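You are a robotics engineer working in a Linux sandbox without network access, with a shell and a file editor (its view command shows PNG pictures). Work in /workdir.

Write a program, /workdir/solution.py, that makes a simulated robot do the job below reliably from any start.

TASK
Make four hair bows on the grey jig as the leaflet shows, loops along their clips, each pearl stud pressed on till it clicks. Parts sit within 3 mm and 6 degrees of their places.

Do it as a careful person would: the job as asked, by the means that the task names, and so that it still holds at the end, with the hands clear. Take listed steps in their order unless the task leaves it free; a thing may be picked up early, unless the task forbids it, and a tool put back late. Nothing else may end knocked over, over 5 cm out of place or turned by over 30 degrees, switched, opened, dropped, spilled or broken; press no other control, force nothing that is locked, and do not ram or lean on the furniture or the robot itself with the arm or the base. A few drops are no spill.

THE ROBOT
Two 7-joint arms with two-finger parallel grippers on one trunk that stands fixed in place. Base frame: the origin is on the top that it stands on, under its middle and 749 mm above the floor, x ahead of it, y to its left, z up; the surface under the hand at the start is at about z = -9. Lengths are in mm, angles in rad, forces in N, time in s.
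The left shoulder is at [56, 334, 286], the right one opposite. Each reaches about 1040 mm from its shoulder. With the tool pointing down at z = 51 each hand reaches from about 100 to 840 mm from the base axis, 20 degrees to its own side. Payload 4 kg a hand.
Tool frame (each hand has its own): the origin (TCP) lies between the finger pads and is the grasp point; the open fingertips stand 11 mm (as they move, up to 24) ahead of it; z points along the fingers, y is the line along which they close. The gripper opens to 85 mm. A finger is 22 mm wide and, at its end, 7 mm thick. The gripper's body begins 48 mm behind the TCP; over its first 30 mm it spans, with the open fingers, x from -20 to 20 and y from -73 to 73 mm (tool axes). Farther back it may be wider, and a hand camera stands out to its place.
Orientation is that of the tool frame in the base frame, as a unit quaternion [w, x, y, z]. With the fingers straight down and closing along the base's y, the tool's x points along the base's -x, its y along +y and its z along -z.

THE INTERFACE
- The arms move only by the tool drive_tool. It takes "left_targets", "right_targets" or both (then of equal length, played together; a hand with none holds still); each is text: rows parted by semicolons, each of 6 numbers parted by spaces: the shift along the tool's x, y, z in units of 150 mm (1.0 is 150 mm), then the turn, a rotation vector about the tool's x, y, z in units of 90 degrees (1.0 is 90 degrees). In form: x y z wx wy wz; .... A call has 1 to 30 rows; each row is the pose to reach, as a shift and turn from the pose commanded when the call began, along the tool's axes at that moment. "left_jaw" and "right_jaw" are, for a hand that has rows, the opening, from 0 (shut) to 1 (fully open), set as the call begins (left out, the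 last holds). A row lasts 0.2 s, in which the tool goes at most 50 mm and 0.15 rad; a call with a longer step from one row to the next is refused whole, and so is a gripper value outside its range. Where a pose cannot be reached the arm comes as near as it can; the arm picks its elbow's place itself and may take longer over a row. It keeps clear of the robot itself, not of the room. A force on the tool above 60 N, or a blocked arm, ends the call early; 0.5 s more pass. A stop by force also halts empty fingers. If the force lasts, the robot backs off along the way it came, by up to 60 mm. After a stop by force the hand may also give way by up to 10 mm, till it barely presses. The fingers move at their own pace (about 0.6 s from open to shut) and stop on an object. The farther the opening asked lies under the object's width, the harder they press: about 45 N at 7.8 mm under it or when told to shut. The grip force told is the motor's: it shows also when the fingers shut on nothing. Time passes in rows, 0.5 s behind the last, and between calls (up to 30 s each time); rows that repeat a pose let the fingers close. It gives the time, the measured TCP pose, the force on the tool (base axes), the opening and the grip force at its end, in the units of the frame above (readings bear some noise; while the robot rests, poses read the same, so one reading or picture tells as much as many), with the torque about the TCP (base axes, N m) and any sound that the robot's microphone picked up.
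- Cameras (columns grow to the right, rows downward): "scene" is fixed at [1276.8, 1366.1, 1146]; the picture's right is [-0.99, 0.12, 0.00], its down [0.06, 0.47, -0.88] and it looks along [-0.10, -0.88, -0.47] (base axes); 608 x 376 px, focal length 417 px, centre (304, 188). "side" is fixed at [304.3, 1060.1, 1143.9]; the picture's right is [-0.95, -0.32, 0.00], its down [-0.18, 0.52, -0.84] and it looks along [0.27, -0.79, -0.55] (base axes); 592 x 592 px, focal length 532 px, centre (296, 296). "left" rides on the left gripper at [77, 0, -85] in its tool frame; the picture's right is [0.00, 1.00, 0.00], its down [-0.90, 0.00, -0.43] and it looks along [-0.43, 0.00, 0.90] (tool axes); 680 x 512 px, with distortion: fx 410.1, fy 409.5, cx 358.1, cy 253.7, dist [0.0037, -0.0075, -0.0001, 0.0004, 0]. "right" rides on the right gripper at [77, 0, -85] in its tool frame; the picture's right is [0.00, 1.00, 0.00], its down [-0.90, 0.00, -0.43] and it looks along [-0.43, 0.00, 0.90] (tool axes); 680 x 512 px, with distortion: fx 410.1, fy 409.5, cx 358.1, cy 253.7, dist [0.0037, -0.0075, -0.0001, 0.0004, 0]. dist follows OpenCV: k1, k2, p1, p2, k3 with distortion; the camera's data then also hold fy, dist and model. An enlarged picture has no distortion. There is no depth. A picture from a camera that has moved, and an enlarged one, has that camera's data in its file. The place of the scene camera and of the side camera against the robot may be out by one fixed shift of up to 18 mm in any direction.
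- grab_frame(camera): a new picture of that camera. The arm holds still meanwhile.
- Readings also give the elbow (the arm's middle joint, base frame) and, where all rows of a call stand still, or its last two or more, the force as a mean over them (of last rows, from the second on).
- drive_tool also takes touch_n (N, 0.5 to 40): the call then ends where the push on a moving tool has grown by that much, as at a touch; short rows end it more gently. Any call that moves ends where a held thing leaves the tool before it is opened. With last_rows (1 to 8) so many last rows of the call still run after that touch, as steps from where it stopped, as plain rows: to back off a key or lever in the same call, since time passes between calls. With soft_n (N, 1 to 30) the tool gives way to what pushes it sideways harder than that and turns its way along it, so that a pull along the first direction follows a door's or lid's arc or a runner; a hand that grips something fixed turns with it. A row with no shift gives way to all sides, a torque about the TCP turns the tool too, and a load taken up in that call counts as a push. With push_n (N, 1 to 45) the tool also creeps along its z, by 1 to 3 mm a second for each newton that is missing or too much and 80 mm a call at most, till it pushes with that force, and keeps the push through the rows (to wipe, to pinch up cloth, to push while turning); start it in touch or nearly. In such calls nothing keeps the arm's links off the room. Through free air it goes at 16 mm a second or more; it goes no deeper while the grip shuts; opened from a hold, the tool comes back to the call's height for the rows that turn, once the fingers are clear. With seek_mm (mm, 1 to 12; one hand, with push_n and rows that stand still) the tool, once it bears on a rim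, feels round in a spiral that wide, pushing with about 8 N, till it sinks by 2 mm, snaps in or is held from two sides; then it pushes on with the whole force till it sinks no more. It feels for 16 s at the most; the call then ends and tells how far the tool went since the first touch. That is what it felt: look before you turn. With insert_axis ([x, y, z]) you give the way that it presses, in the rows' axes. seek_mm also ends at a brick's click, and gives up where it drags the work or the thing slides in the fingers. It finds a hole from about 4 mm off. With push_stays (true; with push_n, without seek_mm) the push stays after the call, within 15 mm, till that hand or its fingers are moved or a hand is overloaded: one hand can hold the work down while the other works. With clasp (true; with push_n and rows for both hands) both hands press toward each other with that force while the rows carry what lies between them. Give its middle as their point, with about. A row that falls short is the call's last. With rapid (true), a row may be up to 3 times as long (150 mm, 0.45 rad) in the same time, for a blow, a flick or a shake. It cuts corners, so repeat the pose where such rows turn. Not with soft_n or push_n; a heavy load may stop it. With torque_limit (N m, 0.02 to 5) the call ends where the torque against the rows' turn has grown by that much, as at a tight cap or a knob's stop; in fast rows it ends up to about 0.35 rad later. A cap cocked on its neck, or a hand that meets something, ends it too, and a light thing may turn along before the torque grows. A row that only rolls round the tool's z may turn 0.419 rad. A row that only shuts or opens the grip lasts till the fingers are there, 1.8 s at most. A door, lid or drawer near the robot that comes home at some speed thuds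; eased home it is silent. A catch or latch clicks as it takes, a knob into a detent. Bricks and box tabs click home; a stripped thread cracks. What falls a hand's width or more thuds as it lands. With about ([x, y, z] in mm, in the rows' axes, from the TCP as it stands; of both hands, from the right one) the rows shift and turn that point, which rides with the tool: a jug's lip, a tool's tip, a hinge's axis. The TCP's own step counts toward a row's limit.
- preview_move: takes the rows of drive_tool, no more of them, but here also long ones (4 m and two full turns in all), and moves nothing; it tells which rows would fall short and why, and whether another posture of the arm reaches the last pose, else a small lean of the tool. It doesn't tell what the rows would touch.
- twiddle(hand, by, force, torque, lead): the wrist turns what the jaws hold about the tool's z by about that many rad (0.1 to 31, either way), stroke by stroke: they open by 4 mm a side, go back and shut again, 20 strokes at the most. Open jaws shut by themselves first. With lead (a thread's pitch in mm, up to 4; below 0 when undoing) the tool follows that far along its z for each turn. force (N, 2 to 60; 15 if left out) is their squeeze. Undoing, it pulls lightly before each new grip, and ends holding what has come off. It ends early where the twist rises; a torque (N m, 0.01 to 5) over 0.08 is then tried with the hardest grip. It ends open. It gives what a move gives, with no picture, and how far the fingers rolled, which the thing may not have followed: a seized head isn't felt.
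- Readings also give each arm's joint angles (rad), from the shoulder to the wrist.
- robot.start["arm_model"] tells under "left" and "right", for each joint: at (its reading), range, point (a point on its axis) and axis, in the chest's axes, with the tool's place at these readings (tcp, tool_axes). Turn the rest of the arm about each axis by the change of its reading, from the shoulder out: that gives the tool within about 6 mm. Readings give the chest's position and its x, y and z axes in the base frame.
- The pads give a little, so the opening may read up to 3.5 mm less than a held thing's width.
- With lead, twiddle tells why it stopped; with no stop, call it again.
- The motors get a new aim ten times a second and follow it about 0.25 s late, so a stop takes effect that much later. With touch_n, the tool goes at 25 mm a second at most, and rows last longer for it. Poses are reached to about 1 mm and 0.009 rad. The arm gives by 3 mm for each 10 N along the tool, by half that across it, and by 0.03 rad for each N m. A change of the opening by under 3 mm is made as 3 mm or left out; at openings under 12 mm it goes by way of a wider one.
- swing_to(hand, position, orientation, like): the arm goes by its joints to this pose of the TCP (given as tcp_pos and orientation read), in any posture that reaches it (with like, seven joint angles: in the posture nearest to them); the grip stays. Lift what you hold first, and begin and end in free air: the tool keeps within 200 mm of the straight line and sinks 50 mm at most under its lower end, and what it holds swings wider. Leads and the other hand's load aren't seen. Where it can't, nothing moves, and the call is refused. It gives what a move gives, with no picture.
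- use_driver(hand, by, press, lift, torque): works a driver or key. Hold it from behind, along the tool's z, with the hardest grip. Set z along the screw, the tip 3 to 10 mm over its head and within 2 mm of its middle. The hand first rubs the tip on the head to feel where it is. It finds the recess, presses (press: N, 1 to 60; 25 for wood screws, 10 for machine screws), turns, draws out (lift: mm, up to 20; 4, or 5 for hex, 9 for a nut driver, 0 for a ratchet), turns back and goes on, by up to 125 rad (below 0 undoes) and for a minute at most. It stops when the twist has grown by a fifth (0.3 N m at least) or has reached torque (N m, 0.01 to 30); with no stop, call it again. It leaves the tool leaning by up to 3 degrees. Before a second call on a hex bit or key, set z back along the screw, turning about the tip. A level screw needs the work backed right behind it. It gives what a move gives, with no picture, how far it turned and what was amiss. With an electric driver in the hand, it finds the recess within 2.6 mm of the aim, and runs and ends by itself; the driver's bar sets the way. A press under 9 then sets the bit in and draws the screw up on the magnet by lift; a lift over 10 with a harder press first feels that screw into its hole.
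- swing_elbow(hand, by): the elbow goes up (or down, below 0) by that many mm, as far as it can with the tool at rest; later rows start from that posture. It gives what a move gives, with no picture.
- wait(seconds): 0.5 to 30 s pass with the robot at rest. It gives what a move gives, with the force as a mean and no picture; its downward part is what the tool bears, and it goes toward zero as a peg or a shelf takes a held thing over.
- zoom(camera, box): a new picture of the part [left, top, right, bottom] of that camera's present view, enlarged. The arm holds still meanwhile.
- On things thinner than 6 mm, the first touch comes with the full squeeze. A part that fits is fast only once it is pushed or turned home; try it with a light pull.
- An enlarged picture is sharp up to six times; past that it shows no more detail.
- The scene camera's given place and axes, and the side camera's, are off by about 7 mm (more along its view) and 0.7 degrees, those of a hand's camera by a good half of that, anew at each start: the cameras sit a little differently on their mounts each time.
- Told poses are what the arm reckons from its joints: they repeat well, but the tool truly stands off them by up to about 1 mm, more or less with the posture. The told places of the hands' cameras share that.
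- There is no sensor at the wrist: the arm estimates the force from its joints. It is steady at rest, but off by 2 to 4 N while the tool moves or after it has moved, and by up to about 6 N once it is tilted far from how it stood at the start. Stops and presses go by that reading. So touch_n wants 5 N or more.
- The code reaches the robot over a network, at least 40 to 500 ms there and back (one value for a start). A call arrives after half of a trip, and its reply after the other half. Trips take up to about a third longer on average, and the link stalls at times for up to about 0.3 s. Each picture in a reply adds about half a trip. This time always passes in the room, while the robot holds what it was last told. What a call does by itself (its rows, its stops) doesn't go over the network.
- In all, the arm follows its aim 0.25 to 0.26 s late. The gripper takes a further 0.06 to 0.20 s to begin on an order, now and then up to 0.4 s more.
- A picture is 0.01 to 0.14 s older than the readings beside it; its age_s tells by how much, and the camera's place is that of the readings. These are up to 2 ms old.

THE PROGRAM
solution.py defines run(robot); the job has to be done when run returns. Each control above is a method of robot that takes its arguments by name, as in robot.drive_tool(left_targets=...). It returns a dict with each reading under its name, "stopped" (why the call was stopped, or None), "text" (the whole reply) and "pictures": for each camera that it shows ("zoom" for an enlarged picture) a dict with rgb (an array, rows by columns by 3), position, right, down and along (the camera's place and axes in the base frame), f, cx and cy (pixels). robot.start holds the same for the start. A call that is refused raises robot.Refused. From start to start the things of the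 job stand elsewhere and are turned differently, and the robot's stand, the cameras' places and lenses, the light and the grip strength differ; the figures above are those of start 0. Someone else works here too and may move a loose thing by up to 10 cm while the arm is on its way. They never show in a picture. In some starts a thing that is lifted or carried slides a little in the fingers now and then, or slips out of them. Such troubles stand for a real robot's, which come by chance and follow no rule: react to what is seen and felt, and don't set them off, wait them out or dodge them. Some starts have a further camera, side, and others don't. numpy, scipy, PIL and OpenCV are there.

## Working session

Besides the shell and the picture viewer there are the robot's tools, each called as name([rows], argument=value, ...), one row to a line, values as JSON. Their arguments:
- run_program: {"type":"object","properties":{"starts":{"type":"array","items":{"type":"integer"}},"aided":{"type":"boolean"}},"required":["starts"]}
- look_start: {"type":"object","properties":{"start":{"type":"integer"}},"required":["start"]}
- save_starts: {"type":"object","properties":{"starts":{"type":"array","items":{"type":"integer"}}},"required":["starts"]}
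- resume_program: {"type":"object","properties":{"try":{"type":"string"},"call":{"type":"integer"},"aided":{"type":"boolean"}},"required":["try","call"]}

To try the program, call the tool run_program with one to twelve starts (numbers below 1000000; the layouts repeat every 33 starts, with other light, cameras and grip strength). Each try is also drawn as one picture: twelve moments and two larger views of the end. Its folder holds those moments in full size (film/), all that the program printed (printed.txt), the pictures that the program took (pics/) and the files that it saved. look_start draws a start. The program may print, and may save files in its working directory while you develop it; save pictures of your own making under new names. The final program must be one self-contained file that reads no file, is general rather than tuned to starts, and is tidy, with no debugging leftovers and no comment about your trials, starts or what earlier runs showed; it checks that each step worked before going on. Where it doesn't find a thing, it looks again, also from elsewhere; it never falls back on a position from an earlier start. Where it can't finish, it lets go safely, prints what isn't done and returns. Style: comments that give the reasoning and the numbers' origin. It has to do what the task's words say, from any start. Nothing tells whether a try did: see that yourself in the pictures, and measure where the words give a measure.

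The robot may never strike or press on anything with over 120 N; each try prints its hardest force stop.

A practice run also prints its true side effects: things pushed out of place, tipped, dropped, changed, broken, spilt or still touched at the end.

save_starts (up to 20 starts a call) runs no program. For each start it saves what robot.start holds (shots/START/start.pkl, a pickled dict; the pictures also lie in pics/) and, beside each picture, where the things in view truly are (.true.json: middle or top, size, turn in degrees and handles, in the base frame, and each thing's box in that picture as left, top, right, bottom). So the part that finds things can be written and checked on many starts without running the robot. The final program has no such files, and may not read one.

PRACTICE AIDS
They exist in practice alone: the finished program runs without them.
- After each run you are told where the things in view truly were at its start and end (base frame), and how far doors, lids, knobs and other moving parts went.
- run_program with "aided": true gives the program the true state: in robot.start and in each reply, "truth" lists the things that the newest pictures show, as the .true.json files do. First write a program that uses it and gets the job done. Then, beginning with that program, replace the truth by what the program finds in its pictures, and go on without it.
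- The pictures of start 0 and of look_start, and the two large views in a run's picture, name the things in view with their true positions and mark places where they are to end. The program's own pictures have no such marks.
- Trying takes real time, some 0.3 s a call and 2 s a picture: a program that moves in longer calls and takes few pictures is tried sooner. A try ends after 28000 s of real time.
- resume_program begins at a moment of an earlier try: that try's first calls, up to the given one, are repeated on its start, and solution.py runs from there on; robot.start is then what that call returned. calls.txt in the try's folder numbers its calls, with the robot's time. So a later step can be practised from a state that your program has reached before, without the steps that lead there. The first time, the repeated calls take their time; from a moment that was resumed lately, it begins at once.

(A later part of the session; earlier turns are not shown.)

run_program(starts=[2,3,5,6,11,33], aided=true)

```text
start 2: the program ran to its end; ended at 942 s after 935 calls; force stops 0; side effects: none; picture: runs/015_start2/film.png
truly, at the start (base frame, mm): bow jig middle [452.0, -28.0, 6.0], turned 139.0 degrees; bow clip middle [579.0, -285.0, 16.0], turned -104.0 degrees; large ribbon loop middle [687.0, -136.0, 9.0], turned 132.0 degrees; small ribbon loop middle [404.0, 262.0, 0.0], turned -135.0 degrees; bow clip middle [685.0, -258.0, 24.0], turned -108.0 degrees; large ribbon loop middle [728.0, -95.0, 9.0], turned 134.0 degrees; small ribbon loop middle [239.0, 86.0, 8.0], turned 137.0 degrees; bow clip middle [822.0, -190.0, 24.0], turned -135.0 degrees; large ribbon loop middle [605.0, -219.0, 9.0], turned 136.0 degrees; small ribbon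 loop middle [291.0, 110.0, 8.0], turned 131.0 degrees; bow clip middle [733.0, -186.0, 24.0], turned -132.0 degrees; large ribbon loop middle [646.0, -177.0, 9.0], turned 138.0 degrees; small ribbon loop middle [290.0, 307.0, 8.0], turned 132.0 degrees; pearl stud middle [171.0, 135.0, 11.0], turned -139.0 degrees; pearl stud middle [256.0, 229.0, 11.0], turned -93.0 degrees; pearl stud middle [381.0, 181.0, 11.0], turned 132.0 degrees
truly, at the end (base frame, mm): bow jig middle [452.0, -28.0, 6.0], turned 139.0 degrees; bow clip middle [384.0, -19.0, 32.0], turned -41.0 degrees; large ribbon loop middle [521.0, -37.0, 29.0], turned 139.0 degrees; small ribbon loop middle [522.0, -38.0, 39.0], turned 139.0 degrees; bow clip middle [522.0, -37.0, 32.0], turned -41.0 degrees; large ribbon loop middle [433.0, 40.0, 29.0], turned 139.0 degrees; small ribbon loop middle [433.0, 39.0, 39.0], turned -41.0 degrees; bow clip middle [472.0, -95.0, 32.0], turned -41.0 degrees; large ribbon loop middle [472.0, -94.0, 29.0], turned 139.0 degrees; small ribbon loop middle [472.0, -94.0, 39.0], turned -41.0 degrees; bow clip middle [433.0, 39.0, 32.0], turned -41.0 degrees; large ribbon loop middle [384.0, -19.0, 29.0], turned 141.0 degrees; small ribbon loop middle [384.0, -18.0, 39.0], turned -41.0 degrees; pearl stud middle [472.0, -95.0, 52.0], turned -179.0 degrees; pearl stud middle [522.0, -37.0, 52.0], turned -135.0 degrees; pearl stud middle [433.0, 39.0, 52.0], turned -97.0 degrees
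The large loop for bow 4: stopped in row 2 (right hand): the held thing left the tool; the commanded
[(4, True), (4, True), (4, True), (4, True)]

start 3: the program ran to its end; ended at 1648 s after 1348 calls; force stops 0; side effects: none; picture: runs/015_start3/film.png
truly, at the start (base frame, mm): bow jig middle [469.0, -62.0, 3.0], turned 135.0 degrees; bow clip middle [683.0, -336.0, 21.0], turned 126.0 degrees; large ribbon loop middle [716.0, -175.0, 6.0], turned 120.0 degrees; small ribbon loop middle [277.0, 115.0, 6.0], turned 143.0 degrees; bow clip middle [720.0, -312.0, 21.0], turned -47.0 degrees; large ribbon loop middle [765.0, -143.0, 6.0], turned 122.0 degrees; small ribbon loop middle [238.0, 72.0, 6.0], turned 140.0 degrees; bow clip middle [780.0, -273.0, 21.0], turned 122.0 degrees; large ribbon loop middle [596.0, -423.0, -2.0], turned -40.0 degrees; small ribbon loop middle [355.0, 201.0, 6.0], turned 137.0 degrees; bow clip middle [829.0, -241.0, 21.0], turned 120.0 degrees; large ribbon loop middle [675.0, -242.0, 6.0], turned 144.0 degrees; small ribbon loop middle [397.0, 278.0, -2.0], turned 148.0 degrees; pearl stud middle [335.0, 104.0, 8.0], turned -136.0 degrees; pearl stud middle [326.0, 315.0, 0.0], turned 76.0 degrees; pearl stud middle [175.0, 112.0, 8.0], turned 170.0 degrees
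truly, at the end (base frame, mm): bow jig middle [469.0, -62.0, 3.0], turned 135.0 degrees; bow clip middle [402.0, -48.0, 29.0], turned 135.0 degrees; large ribbon loop middle [537.0, -75.0, 26.0], turned 134.0 degrees; small ribbon loop middle [537.0, -75.0, 37.0], turned -45.0 degrees; bow clip middle [455.0, 6.0, 29.0], turned -45.0 degrees; large ribbon loop middle [765.0, -143.0, 6.0], turned 122.0 degrees; small ribbon loop middle [238.0, 72.0, 6.0], turned 140.0 degrees; bow clip middle [537.0, -76.0, 29.0], turned 135.0 degrees; large ribbon loop middle [484.0, -129.0, 26.0], turned -45.0 degrees; small ribbon loop middle [484.0, -130.0, 37.0], turned -46.0 degrees; bow clip middle [484.0, -130.0, 29.0], turned -45.0 degrees; large ribbon loop middle [402.0, -48.0, 26.0], turned 134.0 degrees; small ribbon loop middle [397.0, 278.0, -2.0], turned 148.0 degrees; pearl stud middle [537.0, -76.0, 50.0], turned -177.0 degrees; pearl stud middle [326.0, 315.0, 0.0], turned 76.0 degrees; pearl stud middle [175.0, 112.0, 8.0], turned 170.0 degrees
The clip for bow 2: stopped in row 4 (right hand): the held thing left the tool; the commanded pose
The large loop for bow 2: the fingers can't get at it
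The large loop for bow 2: the fingers can't get at it
The large loop for bow 2: the fingers can't get at it
[(2, False), (1, False), (4, True), (4, True)]

start 5: the program ran to its end; ended at 1147 s after 1155 calls; force stops 0; side effects: none; picture: runs/015_start5/film.png
truly, at the start (base frame, mm): bow jig middle [472.0, 10.0, 3.0], turned -140.0 degrees; bow clip middle [693.0, -272.0, 21.0], turned 127.0 degrees; large ribbon loop middle [723.0, -110.0, 6.0], turned 121.0 degrees; small ribbon loop middle [278.0, 134.0, 6.0], turned 136.0 degrees; bow clip middle [769.0, -249.0, 21.0], turned -7.0 degrees; large ribbon loop middle [771.0, -78.0, 6.0], turned 123.0 degrees; small ribbon loop middle [235.0, 96.0, 6.0], turned 133.0 degrees; bow clip middle [778.0, -188.0, 21.0], turned -148.0 degrees; large ribbon loop middle [595.0, -443.0, -2.0], turned 148.0 degrees; small ribbon loop middle [381.0, 200.0, 7.0], turned -123.0 degrees; bow clip middle [837.0, -175.0, 21.0], turned 121.0 degrees; large ribbon loop middle [675.0, -142.0, 6.0], turned 127.0 degrees; small ribbon loop middle [322.0, 172.0, 6.0], turned 127.0 degrees; pearl stud middle [318.0, 237.0, 8.0], turned -117.0 degrees; bow leaflet middle [347.0, -249.0, 125.0], turned 133.0 degrees; stud parts board middle [270.0, 187.0, -1.0], turned 131.0 degrees
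truly, at the end (base frame, mm): bow jig middle [472.0, 10.0, 3.0], turned -140.0 degrees; bow clip middle [541.0, 18.0, 29.0], turned -140.0 degrees; large ribbon loop middle [492.0, 76.0, 26.0], turned -140.0 degrees; small ribbon loop middle [492.0, 76.0, 37.0], turned 43.0 degrees; bow clip middle [452.0, -57.0, 29.0], turned 40.0 degrees; large ribbon loop middle [771.0, -78.0, 6.0], turned 123.0 degrees; small ribbon loop middle [235.0, 96.0, 6.0], turned 133.0 degrees; bow clip middle [492.0, 76.0, 29.0], turned -140.0 degrees; large ribbon loop middle [541.0, 18.0, 26.0], turned -142.0 degrees; small ribbon loop middle [541.0, 19.0, 37.0], turned -140.0 degrees; bow clip middle [404.0, 1.0, 29.0], turned -140.0 degrees; large ribbon loop middle [453.0, -57.0, 26.0], turned -140.0 degrees; small ribbon loop middle [453.0, -57.0, 37.0], turned 41.0 degrees; pearl stud middle [239.0, 179.0, 8.0], turned -60.0 degrees; pearl stud middle [452.0, -57.0, 50.0], turned 151.0 degrees; pearl stud middle [541.0, 18.0, 50.0], turned -165.0 degrees
The large loop for bow 4: the fingers can't get at it
The large loop for bow 4: the fingers can't get at it
The large loop for bow 4: the fingers can't get at it
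The large loop for bow 4: the fingers can't get at it
[(4, True), (4, True), (4, True), (1, False)]

start 6: the program ran to its end; ended at 954 s after 991 calls; force stops 0; side effects: none; picture: runs/015_start6/film.png
truly, at the start (base frame, mm): bow jig middle [426.0, -54.0, 2.0], turned -40.0 degrees; large ribbon loop middle [632.0, -170.0, 5.0], turned 128.0 degrees; small ribbon loop middle [240.0, 230.0, 4.0], turned 108.0 degrees; bow clip middle [666.0, -297.0, 20.0], turned 132.0 degrees; large ribbon loop middle [676.0, -132.0, 5.0], turned 130.0 degrees; small ribbon loop middle [228.0, 113.0, 4.0], turned 133.0 degrees; bow clip middle [726.0, -270.0, 20.0], turned 144.0 degrees; large ribbon loop middle [633.0, -336.0, 5.0], turned -47.0 degrees; small ribbon loop middle [348.0, 258.0, 4.0], turned 114.0 degrees; bow clip middle [772.0, -232.0, 20.0], turned -125.0 degrees; large ribbon loop middle [589.0, -209.0, 5.0], turned 134.0 degrees; small ribbon loop middle [290.0, 251.0, 4.0], turned 137.0 degrees; pearl stud middle [179.0, 173.0, 7.0], turned -72.0 degrees; pearl stud middle [352.0, 343.0, -1.0], turned 102.0 degrees; pearl stud middle [251.0, 296.0, 7.0], turned 75.0 degrees; pearl stud middle [108.0, 178.0, -1.0], turned -20.0 degrees
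truly, at the end (base frame, mm): bow jig middle [426.0, -54.0, 2.0], turned -40.0 degrees; bow clip middle [447.0, -120.0, 28.0], turned 140.0 degrees; large ribbon loop middle [357.0, -44.0, 25.0], turned 140.0 degrees; small ribbon loop middle [358.0, -45.0, 35.0], turned -39.0 degrees; bow clip middle [357.0, -45.0, 28.0], turned 140.0 degrees; large ribbon loop middle [447.0, -120.0, 25.0], turned 140.0 degrees; small ribbon loop middle [447.0, -120.0, 35.0], turned -40.0 degrees; bow clip middle [406.0, 13.0, 28.0], turned 140.0 degrees; large ribbon loop middle [406.0, 13.0, 25.0], turned -38.0 degrees; small ribbon loop middle [406.0, 14.0, 35.0], turned -42.0 degrees; bow clip middle [495.0, -62.0, 28.0], turned -40.0 degrees; large ribbon loop middle [496.0, -61.0, 25.0], turned 141.0 degrees; small ribbon loop middle [496.0, -61.0, 35.0], turned -39.0 degrees; pearl stud middle [357.0, -45.0, 48.0], turned -112.0 degrees; pearl stud middle [495.0, -62.0, 48.0], turned 64.0 degrees; pearl stud middle [406.0, 13.0, 48.0], turned 36.0 degrees
[(4, True), (4, True), (4, True), (4, True)]

start 11: the program ran to its end; ended at 1061 s after 937 calls; force stops 0; side effects: none; picture: runs/015_start11/film.png
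truly, at the start (base frame, mm): bow jig middle [435.0, -18.0, 7.0], turned 133.0 degrees; bow clip middle [627.0, -273.0, 25.0], turned 118.0 degrees; large ribbon loop middle [652.0, -135.0, 10.0], turned 136.0 degrees; small ribbon loop middle [269.0, 174.0, 9.0], turned 122.0 degrees; bow clip middle [691.0, -229.0, 25.0], turned -58.0 degrees; large ribbon loop middle [690.0, -91.0, 10.0], turned 138.0 degrees; small ribbon loop middle [248.0, 122.0, 9.0], turned 144.0 degrees; bow clip middle [818.0, -269.0, 3.0], turned -130.0 degrees; large ribbon loop middle [492.0, -455.0, 2.0], turned -43.0 degrees; small ribbon loop middle [354.0, 260.0, 9.0], turned 141.0 degrees; bow clip middle [711.0, -170.0, 25.0], turned -142.0 degrees; large ribbon loop middle [614.0, -178.0, 10.0], turned 142.0 degrees; small ribbon loop middle [319.0, 214.0, 9.0], turned 138.0 degrees; pearl stud middle [242.0, 246.0, 12.0], turned 55.0 degrees; pearl stud middle [204.0, 261.0, 12.0], turned 7.0 degrees; pearl stud middle [232.0, 65.0, 4.0], turned 127.0 degrees
truly, at the end (base frame, mm): bow jig middle [435.0, -18.0, 7.0], turned 133.0 degrees; bow clip middle [369.0, -1.0, 33.0], turned 133.0 degrees; large ribbon loop middle [504.0, -34.0, 30.0], turned 133.0 degrees; small ribbon loop middle [504.0, -34.0, 40.0], turned -47.0 degrees; bow clip middle [503.0, -35.0, 33.0], turned -47.0 degrees; large ribbon loop middle [425.0, 51.0, 30.0], turned -48.0 degrees; small ribbon loop middle [424.0, 51.0, 40.0], turned 137.0 degrees; bow clip middle [447.0, -86.0, 33.0], turned 133.0 degrees; large ribbon loop middle [447.0, -86.0, 30.0], turned -47.0 degrees; small ribbon loop middle [448.0, -86.0, 40.0], turned -45.0 degrees; bow clip middle [424.0, 51.0, 33.0], turned -47.0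 degrees; large ribbon loop middle [369.0, -1.0, 30.0], turned -48.0 degrees; small ribbon loop middle [369.0, -1.0, 40.0], turned 133.0 degrees; pearl stud middle [424.0, 51.0, 53.0], turned 38.0 degrees; pearl stud middle [503.0, -35.0, 53.0], turned -41.0 degrees; pearl stud middle [369.0, -1.0, 53.0], turned 110.0 degrees
[(4, True), (4, True), (4, True), (4, True)]

start 33: the program ran to its end; ended at 1021 s after 1055 calls; force stops 0; side effects: none; picture: runs/015_start33/film.png
truly, at the start (base frame, mm): bow jig middle [446.0, -50.0, 2.0], turned 137.0 degrees; bow clip middle [553.0, -390.0, 12.0], turned -128.0 degrees; large ribbon loop middle [674.0, -163.0, 5.0], turned 147.0 degrees; small ribbon loop middle [260.0, 95.0, 4.0], turned 134.0 degrees; bow clip middle [719.0, -278.0, 20.0], turned 123.0 degrees; large ribbon loop middle [703.0, -112.0, 5.0], turned 149.0 degrees; small ribbon loop middle [222.0, 63.0, 4.0], turned 135.0 degrees; bow clip middle [776.0, -252.0, 20.0], turned -24.0 degrees; large ribbon loop middle [616.0, -263.0, 5.0], turned 151.0 degrees; small ribbon loop middle [354.0, 174.0, 4.0], turned -60.0 degrees; bow clip middle [754.0, -310.0, 20.0], turned -122.0 degrees; large ribbon loop middle [645.0, -213.0, 5.0], turned 153.0 degrees; small ribbon loop middle [306.0, 143.0, 4.0], turned 129.0 degrees; pearl stud middle [245.0, 182.0, 7.0], turned 168.0 degrees; pearl stud middle [350.0, 292.0, -1.0], turned -150.0 degrees; pearl stud middle [268.0, 262.0, 7.0], turned 157.0 degrees
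truly, at the end (base frame, mm): bow jig middle [445.0, -50.0, 2.0], turned 137.0 degrees; bow clip middle [377.0, -38.0, 28.0], turned -43.0 degrees; large ribbon loop middle [514.0, -62.0, 25.0], turned 137.0 degrees; small ribbon loop middle [514.0, -62.0, 35.0], turned -44.0 degrees; bow clip middle [429.0, 17.0, 28.0], turned 137.0 degrees; large ribbon loop middle [429.0, 17.0, 25.0], turned 137.0 degrees; small ribbon loop middle [429.0, 16.0, 35.0], turned -43.0 degrees; bow clip middle [514.0, -62.0, 28.0], turned -43.0 degrees; large ribbon loop middle [461.0, -117.0, 25.0], turned 137.0 degrees; small ribbon loop middle [462.0, -118.0, 35.0], turned 136.0 degrees; bow clip middle [462.0, -117.0, 28.0], turned -43.0 degrees; large ribbon loop middle [377.0, -38.0, 25.0], turned -45.0 degrees; small ribbon loop middle [377.0, -38.0, 35.0], turned -44.0 degrees; pearl stud middle [377.0, -38.0, 49.0], turned 125.0 degrees; pearl stud middle [514.0, -62.0, 49.0], turned 166.0 degrees; pearl stud middle [462.0, -117.0, 49.0], turned 107.0 degrees
The large loop for bow 1: it doesn't go down in its place
[(4, True), (4, True), (4, True), (4, True)]
```

```bash
cd /workdir && wc -l src/*.py && cat mk.sh tr.sh lg.sh && ./tr.sh 015 | cut -c1-200 | head -60
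```

```text
  115 src/a_geom.py
  102 src/b_shape.py
  107 src/c_things.py
  285 src/d_view.py
  157 src/e_arm.py
  130 src/f_pilot.py
  288 src/g_scout.py
  132 src/h_plan.py
  399 src/i_maker.py
 1715 total
#!/bin/bash
# mk.sh [extra files]: development build; mk.sh final: clean build
cd /workdir
if [ "$1" = final ]; then cat src/*.py | grep -v 'print("DBG\|# DBG$' | sed -e :a -e '/^\n*$/{$d;N;ba' -e '}' > solution.py; else cat src/*.py "$@" devhook.py > solution.py; fi
python3 -c "import solution" && wc -l solution.py
#!/bin/bash
# tr.sh run: troubles per start, counted, with the first time
for d in /workdir/runs/$1_start*; do echo "== $(basename $d) $(tail -1 $d/log.txt | cut -c1-24)"; grep -E "^ *[0-9.]+ #-?[0-9]+ [A-Z]" $d/log.txt | sed -E 's/stopped in row [0-9]+ \(right hand\): //; s/; the commanded.*//' | awk '{t=$1" "$2; $1="";$2=""; if(!($0 in c)){o[n++]=$0; f[$0]=t}; c[$0]++} END{for(i=0;i<n;i++) print f[o[i]], "x" c[o[i]], substr(o[i],3,95)}' | head -${2:-8}; done
#!/bin/bash
# lg.sh run_start t0 t1 [exclude regex]
awk -v a=${2:-0} -v b=${3:-99999} '$1+0>=a && $1+0<=b' /workdir/runs/$1/log.txt | grep -Ev "!! preview| cand | colours |${4:-zzzz}" | cut -c1-${W:-150}
== 015_start11 1060.1 #242 cpu 136.3970
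== 015_start2  941.4 #227 cpu 160.0049
456.3 #132 x1 The large loop for bow 4: the held thing left the tool
== 015_start3 1647.9 #383 cpu 329.1439
271.3 #92 x1 The clip for bow 2: the held thing left the tool
477.6 #131 x14 The large loop for bow 2: the fingers can't get at it
956.7 #247 x14 The small loop for bow 1: the fingers can't get at it
== 015_start33 1021.1 #250 cpu 124.8230
356.8 #119 x1 The large loop for bow 1: it doesn't go down in its place
== 015_start5 1146.9 #331 cpu 245.0038
466.6 #166 x14 The large loop for bow 4: the fingers can't get at it
983.8 #301 x1 The stud for bow 2: it isn't under the fingers
== 015_start6  953.7 #240 cpu 142.1772
```

```bash
cd /workdir && cat src/c_things.py src/e_arm.py src/f_pilot.py
```

```text
# ----------------------------------------------------------------------------
# The things of the job. Sizes are measured from enlarged pictures of them.
# ----------------------------------------------------------------------------

SIDES = np.array([(1, 1, 0), (1, -1, 0), (-1, -1, 0), (-1, 1, 0)])
NESTS = SIDES * [58, 38, 0]            # from the middle of the jig's upper face
DOTS = SIDES * [109, 38, 0] + UP / 2   # the coloured dot beside each nest
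JIG_HEIGHT = 16.0
NEST_HEIGHT = 5.0
BOARD_FLOOR = 8.0
POST_HEIGHT = 41.0
SHEET = frame(5.3 * UP, (60 * DEG, 0, 0))   # the leaflet's sheet on its stand
DRAWING = SHEET @ frame((126.1, 63.8, 0)) @ np.diag([0.572, 0.572, 0, 1])  # its view from above


def jig_shape():
    """A plate with four nests. Each has four walls with a chamfer on the inside."""
    section = [(0, 0), (0, 3.5), (1.4, NEST_HEIGHT), (4.1, NEST_HEIGHT), (4.1, 0)]
    side = np.array([(x, 7.5 + out, z) for x in (-25.55, 25.55) for out, z in section])
    end = np.array([(25.55 + out, y, z) for y in (-11.6, 11.6) for out, z in section])
    walls = [wall * [s, s, 1] + nest for nest in NESTS for wall in (side, end) for s in (1, -1)]
    return Shape([block(119.6, 79.7, 0.5 - JIG_HEIGHT, -0.5), *walls],
                 [ring(6, 0, 24) + dot for dot in DOTS], spacing=2.5)


def board_shape():
    rims = [apply(frame(turn=k * 90 * DEG * UP), block(125, 2.5, 0, 12) + (0, 122.5, 0)) for k in range(4)]
    return Shape([block(123, 123, 1, BOARD_FLOOR), *rims], spacing=2.5, vague=0.9)


def leaflet_shape():
    """The sheet, and all the room behind it that its struts and foot take."""
    sheet = apply(SHEET, oblong(210, 150, 0) + (0, 150, 0))
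    return Shape([np.r_[sheet, block(210, 1, 0, 5) + (0, 192, 0)]],
                 [apply(DRAWING, oblong(120, 80, 0))], spacing=5.0)


def post_solid():
    return lathe((2.25, 12), (2.25, 39.5), (2.08, 40), (1.15, POST_HEIGHT), count=24)


def clip_shape():
    """The steel body mirrors the room in its rounded edges, so they are vague. The post is not."""
    slot = apply(frame((0, -6.7, 6), (90 * DEG, 0, 0)), oblong(18, 1.85, 0))
    return Shape([post_solid(), block(24.6, 6.7, 1, 12.5)], [slot, slot * [-1, -1, 1]], vague=(0, 0.9, 0.9, 0.9))


def loop_shape(end, half_width, half_height):
    """A hub with a hole, and two wings that widen towards their round ends."""
    angles = np.linspace(0.1, 1.47, 8)
    x = np.r_[np.linspace(5, end - 5.2, 6, endpoint=False), end - 5.2 + 5.2 * np.sin(angles)]
    inward = (end - x) / (end - 5)
    y = half_width - (half_width - 6) * inward ** 1.7
    z = (half_height - (half_height - 4.7) * inward ** 3) * np.r_[np.ones(6), np.cos(angles)]
    wing = np.concatenate([np.c_[x, a * y, 5.1 + b * z] for a in (1, -1) for b in (1, -1)])
    return Shape([lathe((7.5, 0), (7.5, 10.4)), wing, wing * [-1, 1, 1]], [ring(2.75, 10.4, 24)],
                 vague=(0, 0.5, 0.5, 0))


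def stud_shape():
    angles = np.arange(0, 81, 10) * DEG
    pearl = lathe(*zip(6.55 * np.cos(angles), 9.8 + 6.55 * np.sin(angles)), count=32)
    return Shape([lathe((8, 0), (8, 9.6), (6.5, 10.6)), pearl])


@dataclass(eq=False)
class Kind:
    """A sort of thing. The z axis of a part is the post's, and its origin is at its bottom."""
    name: str
    shape: Shape
    period: float = np.pi   # the turn about z after which it looks the same; 0 if it is round
    width: float = 0.0      # between the pads as they meet the post, the loop's waist or the stud's cup
    squeeze: float = 0.0    # the opening that holds it with 20 N or more
    grip: tuple = ()        # the fingertips stay over the first height and pinch at the second
    seat: float = 0.0       # its height over the nest's floor in a finished bow
    tumbles: tuple = ()     # turns about x that leave it lying on another face


@dataclass(eq=False)
class Thing:
    kind: Kind
    pose: np.ndarray
    colour: np.ndarray = None
    mounted: bool = False
    tries: int = 0

    @property
    def middle(self):
        return apply(self.pose, self.kind.shape.middle)

    @property
    def solids(self):
        return self.kind.shape.solids_at(self.pose)


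POST = Shape([post_solid()], spacing=0.5)
JIG = Kind("jig", jig_shape())
BOARD = Kind("board", board_shape(), np.pi / 2)
LEAFLET = Kind("leaflet", leaflet_shape(), 2 * np.pi)
CLIP = Kind("clip", clip_shape(), width=4.5, squeeze=1, grip=(16, 31), tumbles=(90 * DEG,))
LARGE = Kind("large loop", loop_shape(40.7, 18.25, 5.4), width=18.3, squeeze=9, grip=(1.8, 8.6), seat=12.7)
SMALL = Kind("small loop", loop_shape(27.6, 12.6, 5.0), width=17.2, squeeze=9, grip=(1.8, 8.6), seat=23.1)
STUD = Kind("stud", stud_shape(), 0, width=16, squeeze=11, grip=(1.8, 8.6), seat=33.5, tumbles=(90 * DEG,))
LOOPS = (LARGE, SMALL)
STEPS = (CLIP, LARGE, SMALL, STUD)   # steps 2 to 5 of the leaflet


# ----------------------------------------------------------------------------
# The arm
# ----------------------------------------------------------------------------

OPEN = 85.0
PAD = 11.0   # half a finger's width


def fingertip(opening):
    """How far the tips stand ahead of the TCP: the fingers swing on links of 57 mm."""
    return 24.3 - 57.15 + np.sqrt(57.15 ** 2 - (opening / 2 - 5) ** 2)


def finger_boxes(opening):
    """Opposite corners of one finger's pad, bracket and knuckle, in the tool's axes."""
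    y, z = opening / 2, fingertip(opening)
    return np.array([[(-PAD, y, z - 38), (PAD, y + 7.5, z)],
                     [(-7, y + 7, z - 40), (7, y + 13.5, z - 6)],
                     [(-19, y, z - 75), (19, y + 33, z - 39)]])


def hand_boxes(opening, margin):
    """Boxes round the hand, with margin beside the fingers and a larger one round the rest."""
    fingers = finger_boxes(opening) + [[(-margin, 0, 0), (margin, margin, 0)]]
    fingers[:, 0, 1] = -fingers[:, 1, 1]
    wide = 64 + opening / 8
    rest = np.array([[(-20, -wide, -100), (20, wide, fingertip(opening) - 62)],   # links
                     [(-45, -45, -310), (45, 45, -95)],                           # wrist
                     [(-55, -20, -128), (99, 20, -85)],                           # plug and camera
                     [(35, -46, -170), (80, 46, -138)]])                          # the arm's own camera
    return np.r_[fingers, rest + np.array([[[-1], [1]]]) * (3 + 2 * margin)]


def box_corners(box):
    return np.array(list(itertools.product(*box.T)))


class Arm:
    """One arm with its hand and camera."""

    def __init__(self, robot, side):
        self.robot, self.side = robot, side
        self.clicks = 0
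        self.note(robot.start)
        self.jaw = self.opening
        model = robot.start["arm_model"][side]
        joints = np.r_[model["point"], [model["tcp"]]] + robot.start["chest position"]
        self.shoulder = np.r_[joints[0, :2], joints[1, 2]]
        self.links = length(np.diff(joints[1::2], axis=0))   # upper arm, forearm, hand
        self.mirror = np.sign(model["axis"][0][2])           # the arms' rolls count opposite ways
        self.limits = np.array(model["range"], float)
        self.limits[[3, 5], 0] = 0.35, 0.1   # a straight elbow or wrist steers badly
        picture = robot.start["pictures"][side]
        self.mount = inverse(self.pose) @ camera_pose(picture)
        self.focal, self.centre = picture["f"], np.array([picture["cx"], picture["cy"]])
        self.size = np.array(np.shape(picture["rgb"])[1::-1])
        self.correction = np.eye(4)

    def note(self, reply, aim=None):
        """Takes the readings, and keeps track of the commanded pose from which rows count.

        That pose isn't told, and the joints follow it in steps of about 1 mm at the tool.
        So it is reckoned from the rows, and drawn only gently towards the readings.
        """
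        turn = Rotation.from_quat(np.roll(reply[self.side + "_orientation"], -1))
        self.pose = self.aim = frame(reply[self.side + "_tcp_pos"], turn.as_rotvec())
        if aim is not None and not reply["stopped"] and "out of reach" not in reply["text"]:
            off = difference(self.pose, aim)
            if length(off[:3]) < 4:
                self.aim = moved(aim, off[:3] / 5, off[3:] / 5)
        self.joints = np.array(reply[self.side + "_joint angles"])
        self.opening = reply[self.side + "_opening"]
        self.force = np.array(reply[self.side + "_force"])
        self.clicks += len(re.findall(r"^heard.*(snap|click)", reply["text"], re.MULTILINE))

    def posture(self, tool):
        """The joint angles for a pose with the elbow straight up, and the places of the joints."""
        upper, fore, hand = self.links
        wrist = origin(tool) - hand * tool[:3, 2]
        out = wrist - self.shoulder
        bend = np.arccos(np.clip((out @ out - upper ** 2 - fore ** 2) / (2 * upper * fore), -1, 1))
        dip = np.arccos(unit(out)[2]) - np.arctan2(fore * np.sin(bend), upper + fore * np.cos(bend))
        forearm = Rotation.from_euler("ZY", [bearing(out), dip + bend]).as_matrix()
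        roll, pitch, twist = Rotation.from_matrix(forearm.T @ tool[:3, :3]).as_euler("ZYZ")
        angles = np.array([bearing(out), dip, 0, bend, -roll, pitch, wrap(np.pi - twist)])
        angles[::2] *= self.mirror
        elbow = self.shoulder + upper * (np.sin(dip) * towards(bearing(out)) + np.cos(dip) * UP)
        return angles, np.array([self.shoulder, elbow, wrist])

    def rows(self, poses):
        rows, last = [], np.zeros(3)
        for step in inverse(self.aim) @ np.array(poses):
            turn = turn_of(step)
            if length(turn - last) > np.pi:   # past half a turn, it has to count on
                turn -= 2 * np.pi * unit(turn)
            last = turn
            rows.append(" ".join(f"{n:.5f}" for n in np.r_[origin(step) / 150, turn / (90 * DEG)]))
        return {self.side + "_targets": "; ".join(rows)}

    def can_follow(self, poses):
        """Asks the robot, which also knows where it would meet itself."""
        picked = poses[::-(len(poses) // 30 + 1)][::-1]
        return "fall short" not in self.robot.preview_move(**self.rows(picked))["text"]

    def follow(self, poses, **options):
        """Drives through the poses, a row each. Gives why it stopped early, or None."""
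        for first in range(0, len(poses), 20):   # so no call turns by half a turn
            batch = poses[first:first + 20]
            reply = self.robot.drive_tool(**self.rows(batch), **options)
            self.note(reply, batch[-1])
            if reply["stopped"]:
                return reply["stopped"]
        return None

    def swing(self, tool):
        """Goes to the pose by the joints, and ends with the elbow straight up."""
        quaternion = np.roll(Rotation.from_matrix(tool[:3, :3]).as_quat(), 1)
        self.note(self.robot.swing_to(hand=self.side, position=origin(tool).tolist(),
                                      orientation=quaternion.tolist(), like=self.posture(tool)[0].tolist()))

    def set_jaw(self, opening):
        """Four still rows outlast the fingers' delay (up to 0.6 s) and their stroke."""
        if abs(opening - self.jaw) > 0.5:
            self.jaw = opening
            self.follow([self.aim] * 4, **{self.side + "_jaw": float(np.clip(opening / OPEN, 0, 1))})

    def holds_something(self):
        return self.opening > self.jaw + 1.2

    def feel(self, goal):
        """Goes straight and slowly to the goal, or to a touch of 7 N, clear of the reading's drift.

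        A drift or a graze may stop it too, so it goes on for as long as it gets any farther.
        """
        for _ in range(5):
            before = origin(self.pose)
            stopped = self.follow(line_to(goal, self.aim, 3), touch_n=7)
            if stopped and "left the tool" in stopped:
                raise Trouble(stopped)
            if not stopped or length(origin(self.pose) - before) < 1:
                break
        return length(origin(goal) - origin(self.pose))

    def picture(self, point, radius):
        """An enlarged picture of all within radius of the point."""
        local = apply(inverse(self.pose @ self.mount @ self.correction), point)
        scale = self.focal / max(local[2], 1)
        half = np.clip(radius * scale, self.size[1] / 12, self.size / 2)   # sharp up to six times
        middle = np.clip(self.centre + scale * local[:2], half, self.size - half)
        box = np.r_[middle - half, middle + half].round().astype(int).tolist()
        picture = self.robot.zoom(camera=self.side, box=box)["pictures"]["zoom"]
        self.pose = camera_pose(picture) @ inverse(self.mount)
        fingers = [faces_of(apply(self.pose, box_corners(box) * [1, side, 1]))
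                   for box in finger_boxes(self.opening) + [[[-0.7], [0.7]]] for side in (1, -1)]
        return View(picture, self.correction, fingers)


# ----------------------------------------------------------------------------
# Moving among the things
# ----------------------------------------------------------------------------

FLYING_HEIGHT = 78.0   # over the table: 12 mm more than a finished bow on the jig
SIGHT = unit(np.array([0, -0.2, 1]))   # above the picture's middle, where no finger is in the way


class Pilot:
    """Takes the hand from place to place, clear of all things that are known."""

    def __init__(self, arm):
        self.arm = arm
        self.things = []
        self.table = -9.0   # as the task tells it, till the jig is measured
        self.load = None    # the part in the fingers, with its pose in the tool's frame

    def obstacles(self, but=()):
        return np.concatenate([np.empty((0, 3))] + [apply(thing.pose, thing.kind.shape.surface)
                                                    for thing in self.things if thing not in but])

    def boxes(self, margin):
        boxes = hand_boxes(max(self.arm.opening, self.arm.jaw), margin)
        if self.load:
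            load = apply(self.load.pose, self.load.kind.shape.corners)
            boxes = np.r_[boxes, [[load.min(axis=0) - (margin, margin, 0), load.max(axis=0) + (margin, margin, 0)]]]
        return boxes

    def lowest(self, tool):
        points = [box_corners(box) for box in hand_boxes(self.arm.opening, 0)]
        if self.load:
            points.append(apply(self.load.pose, self.load.kind.shape.corners))
        return apply(tool, np.concatenate(points))[:, 2].min()

    def lifted(self, tool, height=FLYING_HEIGHT):
        return moved(tool, UP * max(0, self.table + height - self.lowest(tool)))

    def allows(self, tool, boxes, obstacles, ease):
        """Whether the joints stay ease from their limits, and arm and hand touch nothing."""
        angles, joints = self.arm.posture(tool)
        if (angles < self.arm.limits[:, 0] + ease).any() or (angles > self.arm.limits[:, 1] - ease).any():
            return False
        links = np.linspace(joints[:-1], joints[1:], 12).reshape(-1, 3)
        tall = obstacles[obstacles[:, 2] > links[:, 2].min() - 65]
        if (length(tall[:, None] - links) < 65).any():   # the links are about 46 mm in radius
            return False
        local = apply(inverse(tool), obstacles)
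        local = local[((local > boxes[:, 0].min(axis=0)) & (local < boxes[:, 1].max(axis=0))).all(axis=1)]
        return not ((local[:, None] > boxes[:, 0]) & (local[:, None] < boxes[:, 1])).all(axis=2).any()

    def flights(self, goal):
        """Ways to the goal at flying height: the straight one, then curved ones and high ones."""
        start = self.arm.aim
        (heading, lean), (last_heading, last_lean) = heading_and_lean(start), heading_and_lean(goal)
        shift, short = origin(goal) - origin(start), wrap(last_heading - heading)
        aside = towards(bearing(shift) + 90 * DEG)
        for bulge in [k * aside for k in (0, 70, -70, 150, -150)] + [k * UP for k in (120, 280)]:
            for turn in (short, short - np.copysign(2 * np.pi, short)):
                # A row may go 50 mm and 0.15 rad.
                count = int(max((length(shift) + np.pi * length(bulge)) / 40,
                                (abs(turn) + length(last_lean - lean)) / 0.13)) + 1
                yield [self.lifted(tool_pose(origin(start) + f * shift + np.sin(np.pi * f) * bulge,
                                             heading + f * turn, lean + f * (last_lean - lean)))
                       for f in np.arange(1, count + 1) / count]

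    def fly(self, goal, margin=3):
        """Rises and goes to the goal, or over it at flying height. False if there is no way."""
        arm, goal = self.arm, self.lifted(goal)
        obstacles = self.obstacles()
        if not self.allows(goal, self.boxes(margin), obstacles, 0.15):
            return False
        self.rise()
        roomy = self.allows(arm.aim, self.boxes(margin), obstacles, 0)   # it may start in a tight spot
        boxes = self.boxes(margin if roomy else 0)
        tidied = abs(arm.joints[2]) < 0.15
        for flight in self.flights(goal):
            if not all(self.allows(tool, boxes, obstacles, 0.05) for tool in flight):
                continue
            # Rows that turn the hand let the elbow stray from where the plans have it.
            if not tidied and (abs(arm.joints[2]) > 0.5 or not arm.can_follow(flight)):
                tidied = True
                with contextlib.suppress(arm.robot.Refused):
                    arm.swing(self.lifted(arm.pose, FLYING_HEIGHT + 15))
            if arm.can_follow(flight):
                self.drive(flight)
                return True
        return False

    def hover(self, tool):
        """Comes over the pose at flying height, by a tight way if there is no roomy one."""
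        return self.fly(tool) or self.fly(tool, margin=0)

    def glide(self, goal):
        """A straight move through free air."""
        if not np.allclose(goal, self.arm.aim, atol=0.002):
            self.drive(line_to(goal, self.arm.aim, 25))

    def rise(self):
        """Goes straight up to flying height."""
        if self.lowest(self.arm.aim) < self.table + FLYING_HEIGHT - 2:
            self.glide(self.lifted(self.arm.aim))

    def drive(self, poses):
        """The last row comes twice, so that the arm is at rest for a picture."""
        stopped = self.arm.follow(poses + poses[-1:])
        if stopped or length(origin(poses[-1]) - origin(self.arm.pose)) > 12:
            raise Trouble(stopped or "the arm fell short")

    def gazing(self, point, direction, turn=0.0):
        """How the hand is turned to see the point along a direction.

        With no turn the camera faces the shoulder, which has the last joint mid range.
        """
        heading = bearing(self.arm.shoulder - point) + turn
        sight = (tool_pose(point, heading) @ self.arm.mount)[:3, :3] @ SIGHT
        return tool_pose(point, heading, turn_between(sight, unit(direction)))

    def look(self, point, tool, distance, radius, aside=0.0):
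        """A picture of the point, with the hand turned as nearly like tool as it can be."""
        heading, lean = heading_and_lean(tool)
        outward = towards(bearing(point - self.arm.shoulder) - 90 * DEG)
        spot = apply(self.arm.mount, SIGHT * distance) - (0, aside, 0)
        changes = itertools.product((0, 25, -25, 50, -50, 90, -90, 180), (0, 7, 14, 21, 28, 36, -7, -14, -21))
        for turn, more in sorted(changes, key=lambda change: abs(change[0]) + 3 * abs(change[1])):
            tool = tool_pose(point, heading + turn * DEG, lean + more * DEG * outward) @ frame(-spot)
            if self.fly(tool):
                return self.arm.picture(point, radius)
        raise Trouble(f"the camera can't be brought to look at {point.round()}")
```

```bash
cd /workdir && cat src/h_plan.py
```

```text
# ----------------------------------------------------------------------------
# Planning grips
# ----------------------------------------------------------------------------

def grips_of(part, drop):
    """Yields (tool, hold) that pinch the part's round middle; hold is small near the pads' edges.

    The hand may lean about the line along which it closes, which does not disturb the part.
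    That gives it reach, and lets it stand up a part that lies on its side. With drop, the
    fingertips may reach that much farther down the part, which then can't be set right down.
    """
    kind, up = part.kind, part.pose[2, :3]
    floor, pinch = kind.grip
    ground = (kind.shape.corners @ up).min() + 1.8
    if kind in LOOPS:   # the pads only just fit into the waist between the wings
        headings, pitches, offsets = np.radians([0, 180]), range(-12, 13, 6), (0,)
    else:
        headings = np.radians(range(0, 360, 15)) + (bearing(up) if up[2] < 0.98 else 0)
        pitches, offsets = range(-132, 133, 6), (0, 3.5, -3.5, 7, -7)
    depths = np.arange(15, 1.9, -0.25)   # of the fingertips beyond the pinch
    for heading, pitch in itertools.product(headings, pitches):
        tool = tool_pose(pinch * UP, heading) @ frame(turn=(0, pitch * DEG, 0))
        # The tips have to clear what the part lies on now, and what it will sit on.
        x, y, z = (np.array([UP, up]) @ tool[:3, :3]).T
        room = (pinch - floor + drop, pinch * up[2] - ground) - PAD * abs(x) - 18 * abs(y)
        for offset in offsets if z[1] < -0.45 else ():
            # The deepest grip is the best, but beside a rim or a nest's wall the tips must stay higher.
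            for depth in depths[(room + offset * x + depths[:, None] * z >= 0).all(axis=1)][:19:9]:
                grip = tool @ frame((offset, 0, depth - fingertip(kind.width)))
                yield part.pose @ grip, depth * (PAD - abs(offset))


@dataclass
class Goal:
    """Where a part is to go: any of the poses, on top of the parts below."""
    poses: list
    below: list = ()
    drop: float = 0.0   # how far the poses are above where it will come to rest


class Planner:
    """Chooses how a part is gripped, so that the arm can both take it and put it down."""

    def __init__(self, pilot):
        self.pilot, self.arm = pilot, pilot.arm
        self.used = []   # (tool, opening) of grips so far: if a part still lies there, its grip failed

    def strain(self, tool):
        """Small for an upright hand with its last joint mid range."""
        twist = wrap(bearing(tool[:, 1]) - bearing(self.arm.shoulder - origin(tool)) - 90 * DEG)
        return 1 + tool[2, 2] + 0.003 * twist ** 2

    def is_open_to(self, tool, boxes, obstacles, ease):
        """Whether the hand can come straight down to the pose from flying height."""
        rise = origin(self.pilot.lifted(tool, FLYING_HEIGHT + 18)) - origin(tool)
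        return (self.pilot.lowest(tool) > self.pilot.table - 3
                and all(self.pilot.allows(moved(tool, f * rise), boxes, obstacles, ease) for f in (0, 1, 0.3)))

    def obstacles_round(self, kind, pose, but):
        """Leaves out what a part with this pose lies on, which its grips reckon with."""
        obstacles = self.pilot.obstacles(but)
        return obstacles[obstacles[:, 2] > apply(pose, kind.shape.corners)[:, 2].min() + 2.5] + UP

    def setting(self, part, held, goal):
        """The best pose of the tool that brings the part, so held, to the goal; or None."""
        boxes = hand_boxes(part.kind.width + 9, 2)
        obstacles = self.obstacles_round(part.kind, goal.poses[0], [part, *goal.below])
        tools = sorted((pose @ inverse(held) for pose in goal.poses), key=self.strain)
        return next((tool for tool in tools if self.is_open_to(tool, boxes, obstacles, 0.3)), None)

    def grasps(self, part, goal):
        """Yields (tool, opening) that suit both the part and the goal; roomy, upright, firm ones first."""
        # Only a part that is threaded on a post may be gripped round it.
        round_it = [other for other in self.pilot.things
                    if other.mounted and length((other.middle - part.middle)[:2]) < 3]
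        obstacles = self.obstacles_round(part.kind, part.pose, [part, *round_it])
        carry, options = goal.poses[0] @ inverse(part.pose), []
        for tool, hold in grips_of(part, goal.drop):
            upright = -(carry @ tool)[2, 2]
            cost = self.strain(tool) + 1 - upright + 1 / hold
            # To less than 12 mm the fingers would go by way of a wider opening.
            for extra, gap, margin in ((0, 4.5, 3), (0.1, 3, 1), (0.5, 1.5, 0)) if upright > 0.45 else ():
                opening = max(part.kind.width + 2 * gap, 12.5)
                failures = sum(wide == opening and length(difference(tool, other) * (1, 1, 1, 30, 30, 30)) < 12
                               for other, wide in self.used)
                options.append((cost + extra + 0.3 * failures, tool, opening, margin))
        for _, tool, opening, margin in sorted(options, key=lambda option: option[0]):
            if (self.is_open_to(tool, hand_boxes(opening, margin), obstacles, 0.22)
                    and self.setting(part, inverse(tool) @ part.pose, goal) is not None):
                yield tool, opening

    def free_spots(self, part):
        """The six roomiest spots on the jig, on the boards and on the bench between them."""
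        tops = [thing for thing in self.pilot.things if thing.kind in (JIG, BOARD)]
        grid = np.array(list(itertools.product(range(-480, 481, 40), range(-480, 481, 40), [0])))
        outline = faces_of(np.concatenate([apply(top.pose, top.kind.shape.corners)[:, :2] for top in tops]))
        spots = []
        for top in tops:
            if top.kind is JIG:
                bench = origin(top.pose) - JIG_HEIGHT * UP + grid
                spots += [origin(top.pose), *bench[(bench[:, :2] @ outline.T[:2] + outline.T[2] < -30).all(axis=1)]]
            else:
                spots += [*apply(top.pose, grid[abs(grid).max(axis=1) <= 80] + BOARD_FLOOR * UP)]
        obstacles = self.pilot.obstacles([part])
        room = np.array([length((obstacles[obstacles[:, 2] > spot[2] + 2] - spot)[:, :2]).min() for spot in spots])
        return [spots[k] for k in np.argsort(-room)[:6] if room[k] > part.kind.shape.radius + 4]

    def stopover(self, part, goal):
        """Where to set down a part that can't be taken to the goal as it lies.

        It is stood up on a free spot, or else laid there so turned that it can be stood up next.
        """
        kind, spots = part.kind, self.free_spots(part)

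        def stands(spot):
            # The pads are longer than a stud: stood up from its side, it is let go a little early.
            return [Goal(likes_of(kind, frame(spot + drop * UP)), drop=drop)
                    for drop in ((0, 5, 9) if kind is STUD else (0,))]

        for spot in spots:
            for stop in stands(spot):
                if any(self.grasps(part, stop)) and any(self.grasps(Thing(kind, frame(spot)), goal)):
                    return stop
        for spot, turn in itertools.product(spots, range(0, 360, 45)):
            for rest in rests_of(kind, spot)[1:]:
                pose = moved(rest, turn=turn * DEG * UP)
                stop = Goal([moved(pose, (spot - apply(pose, kind.shape.middle)) * (1, 1, 0))])
                if any(self.grasps(part, stop)) and any(self.grasps(Thing(kind, stop.poses[0]), stands(spot)[-1])):
                    return stop
        raise Trouble("the fingers can't get at it")
```

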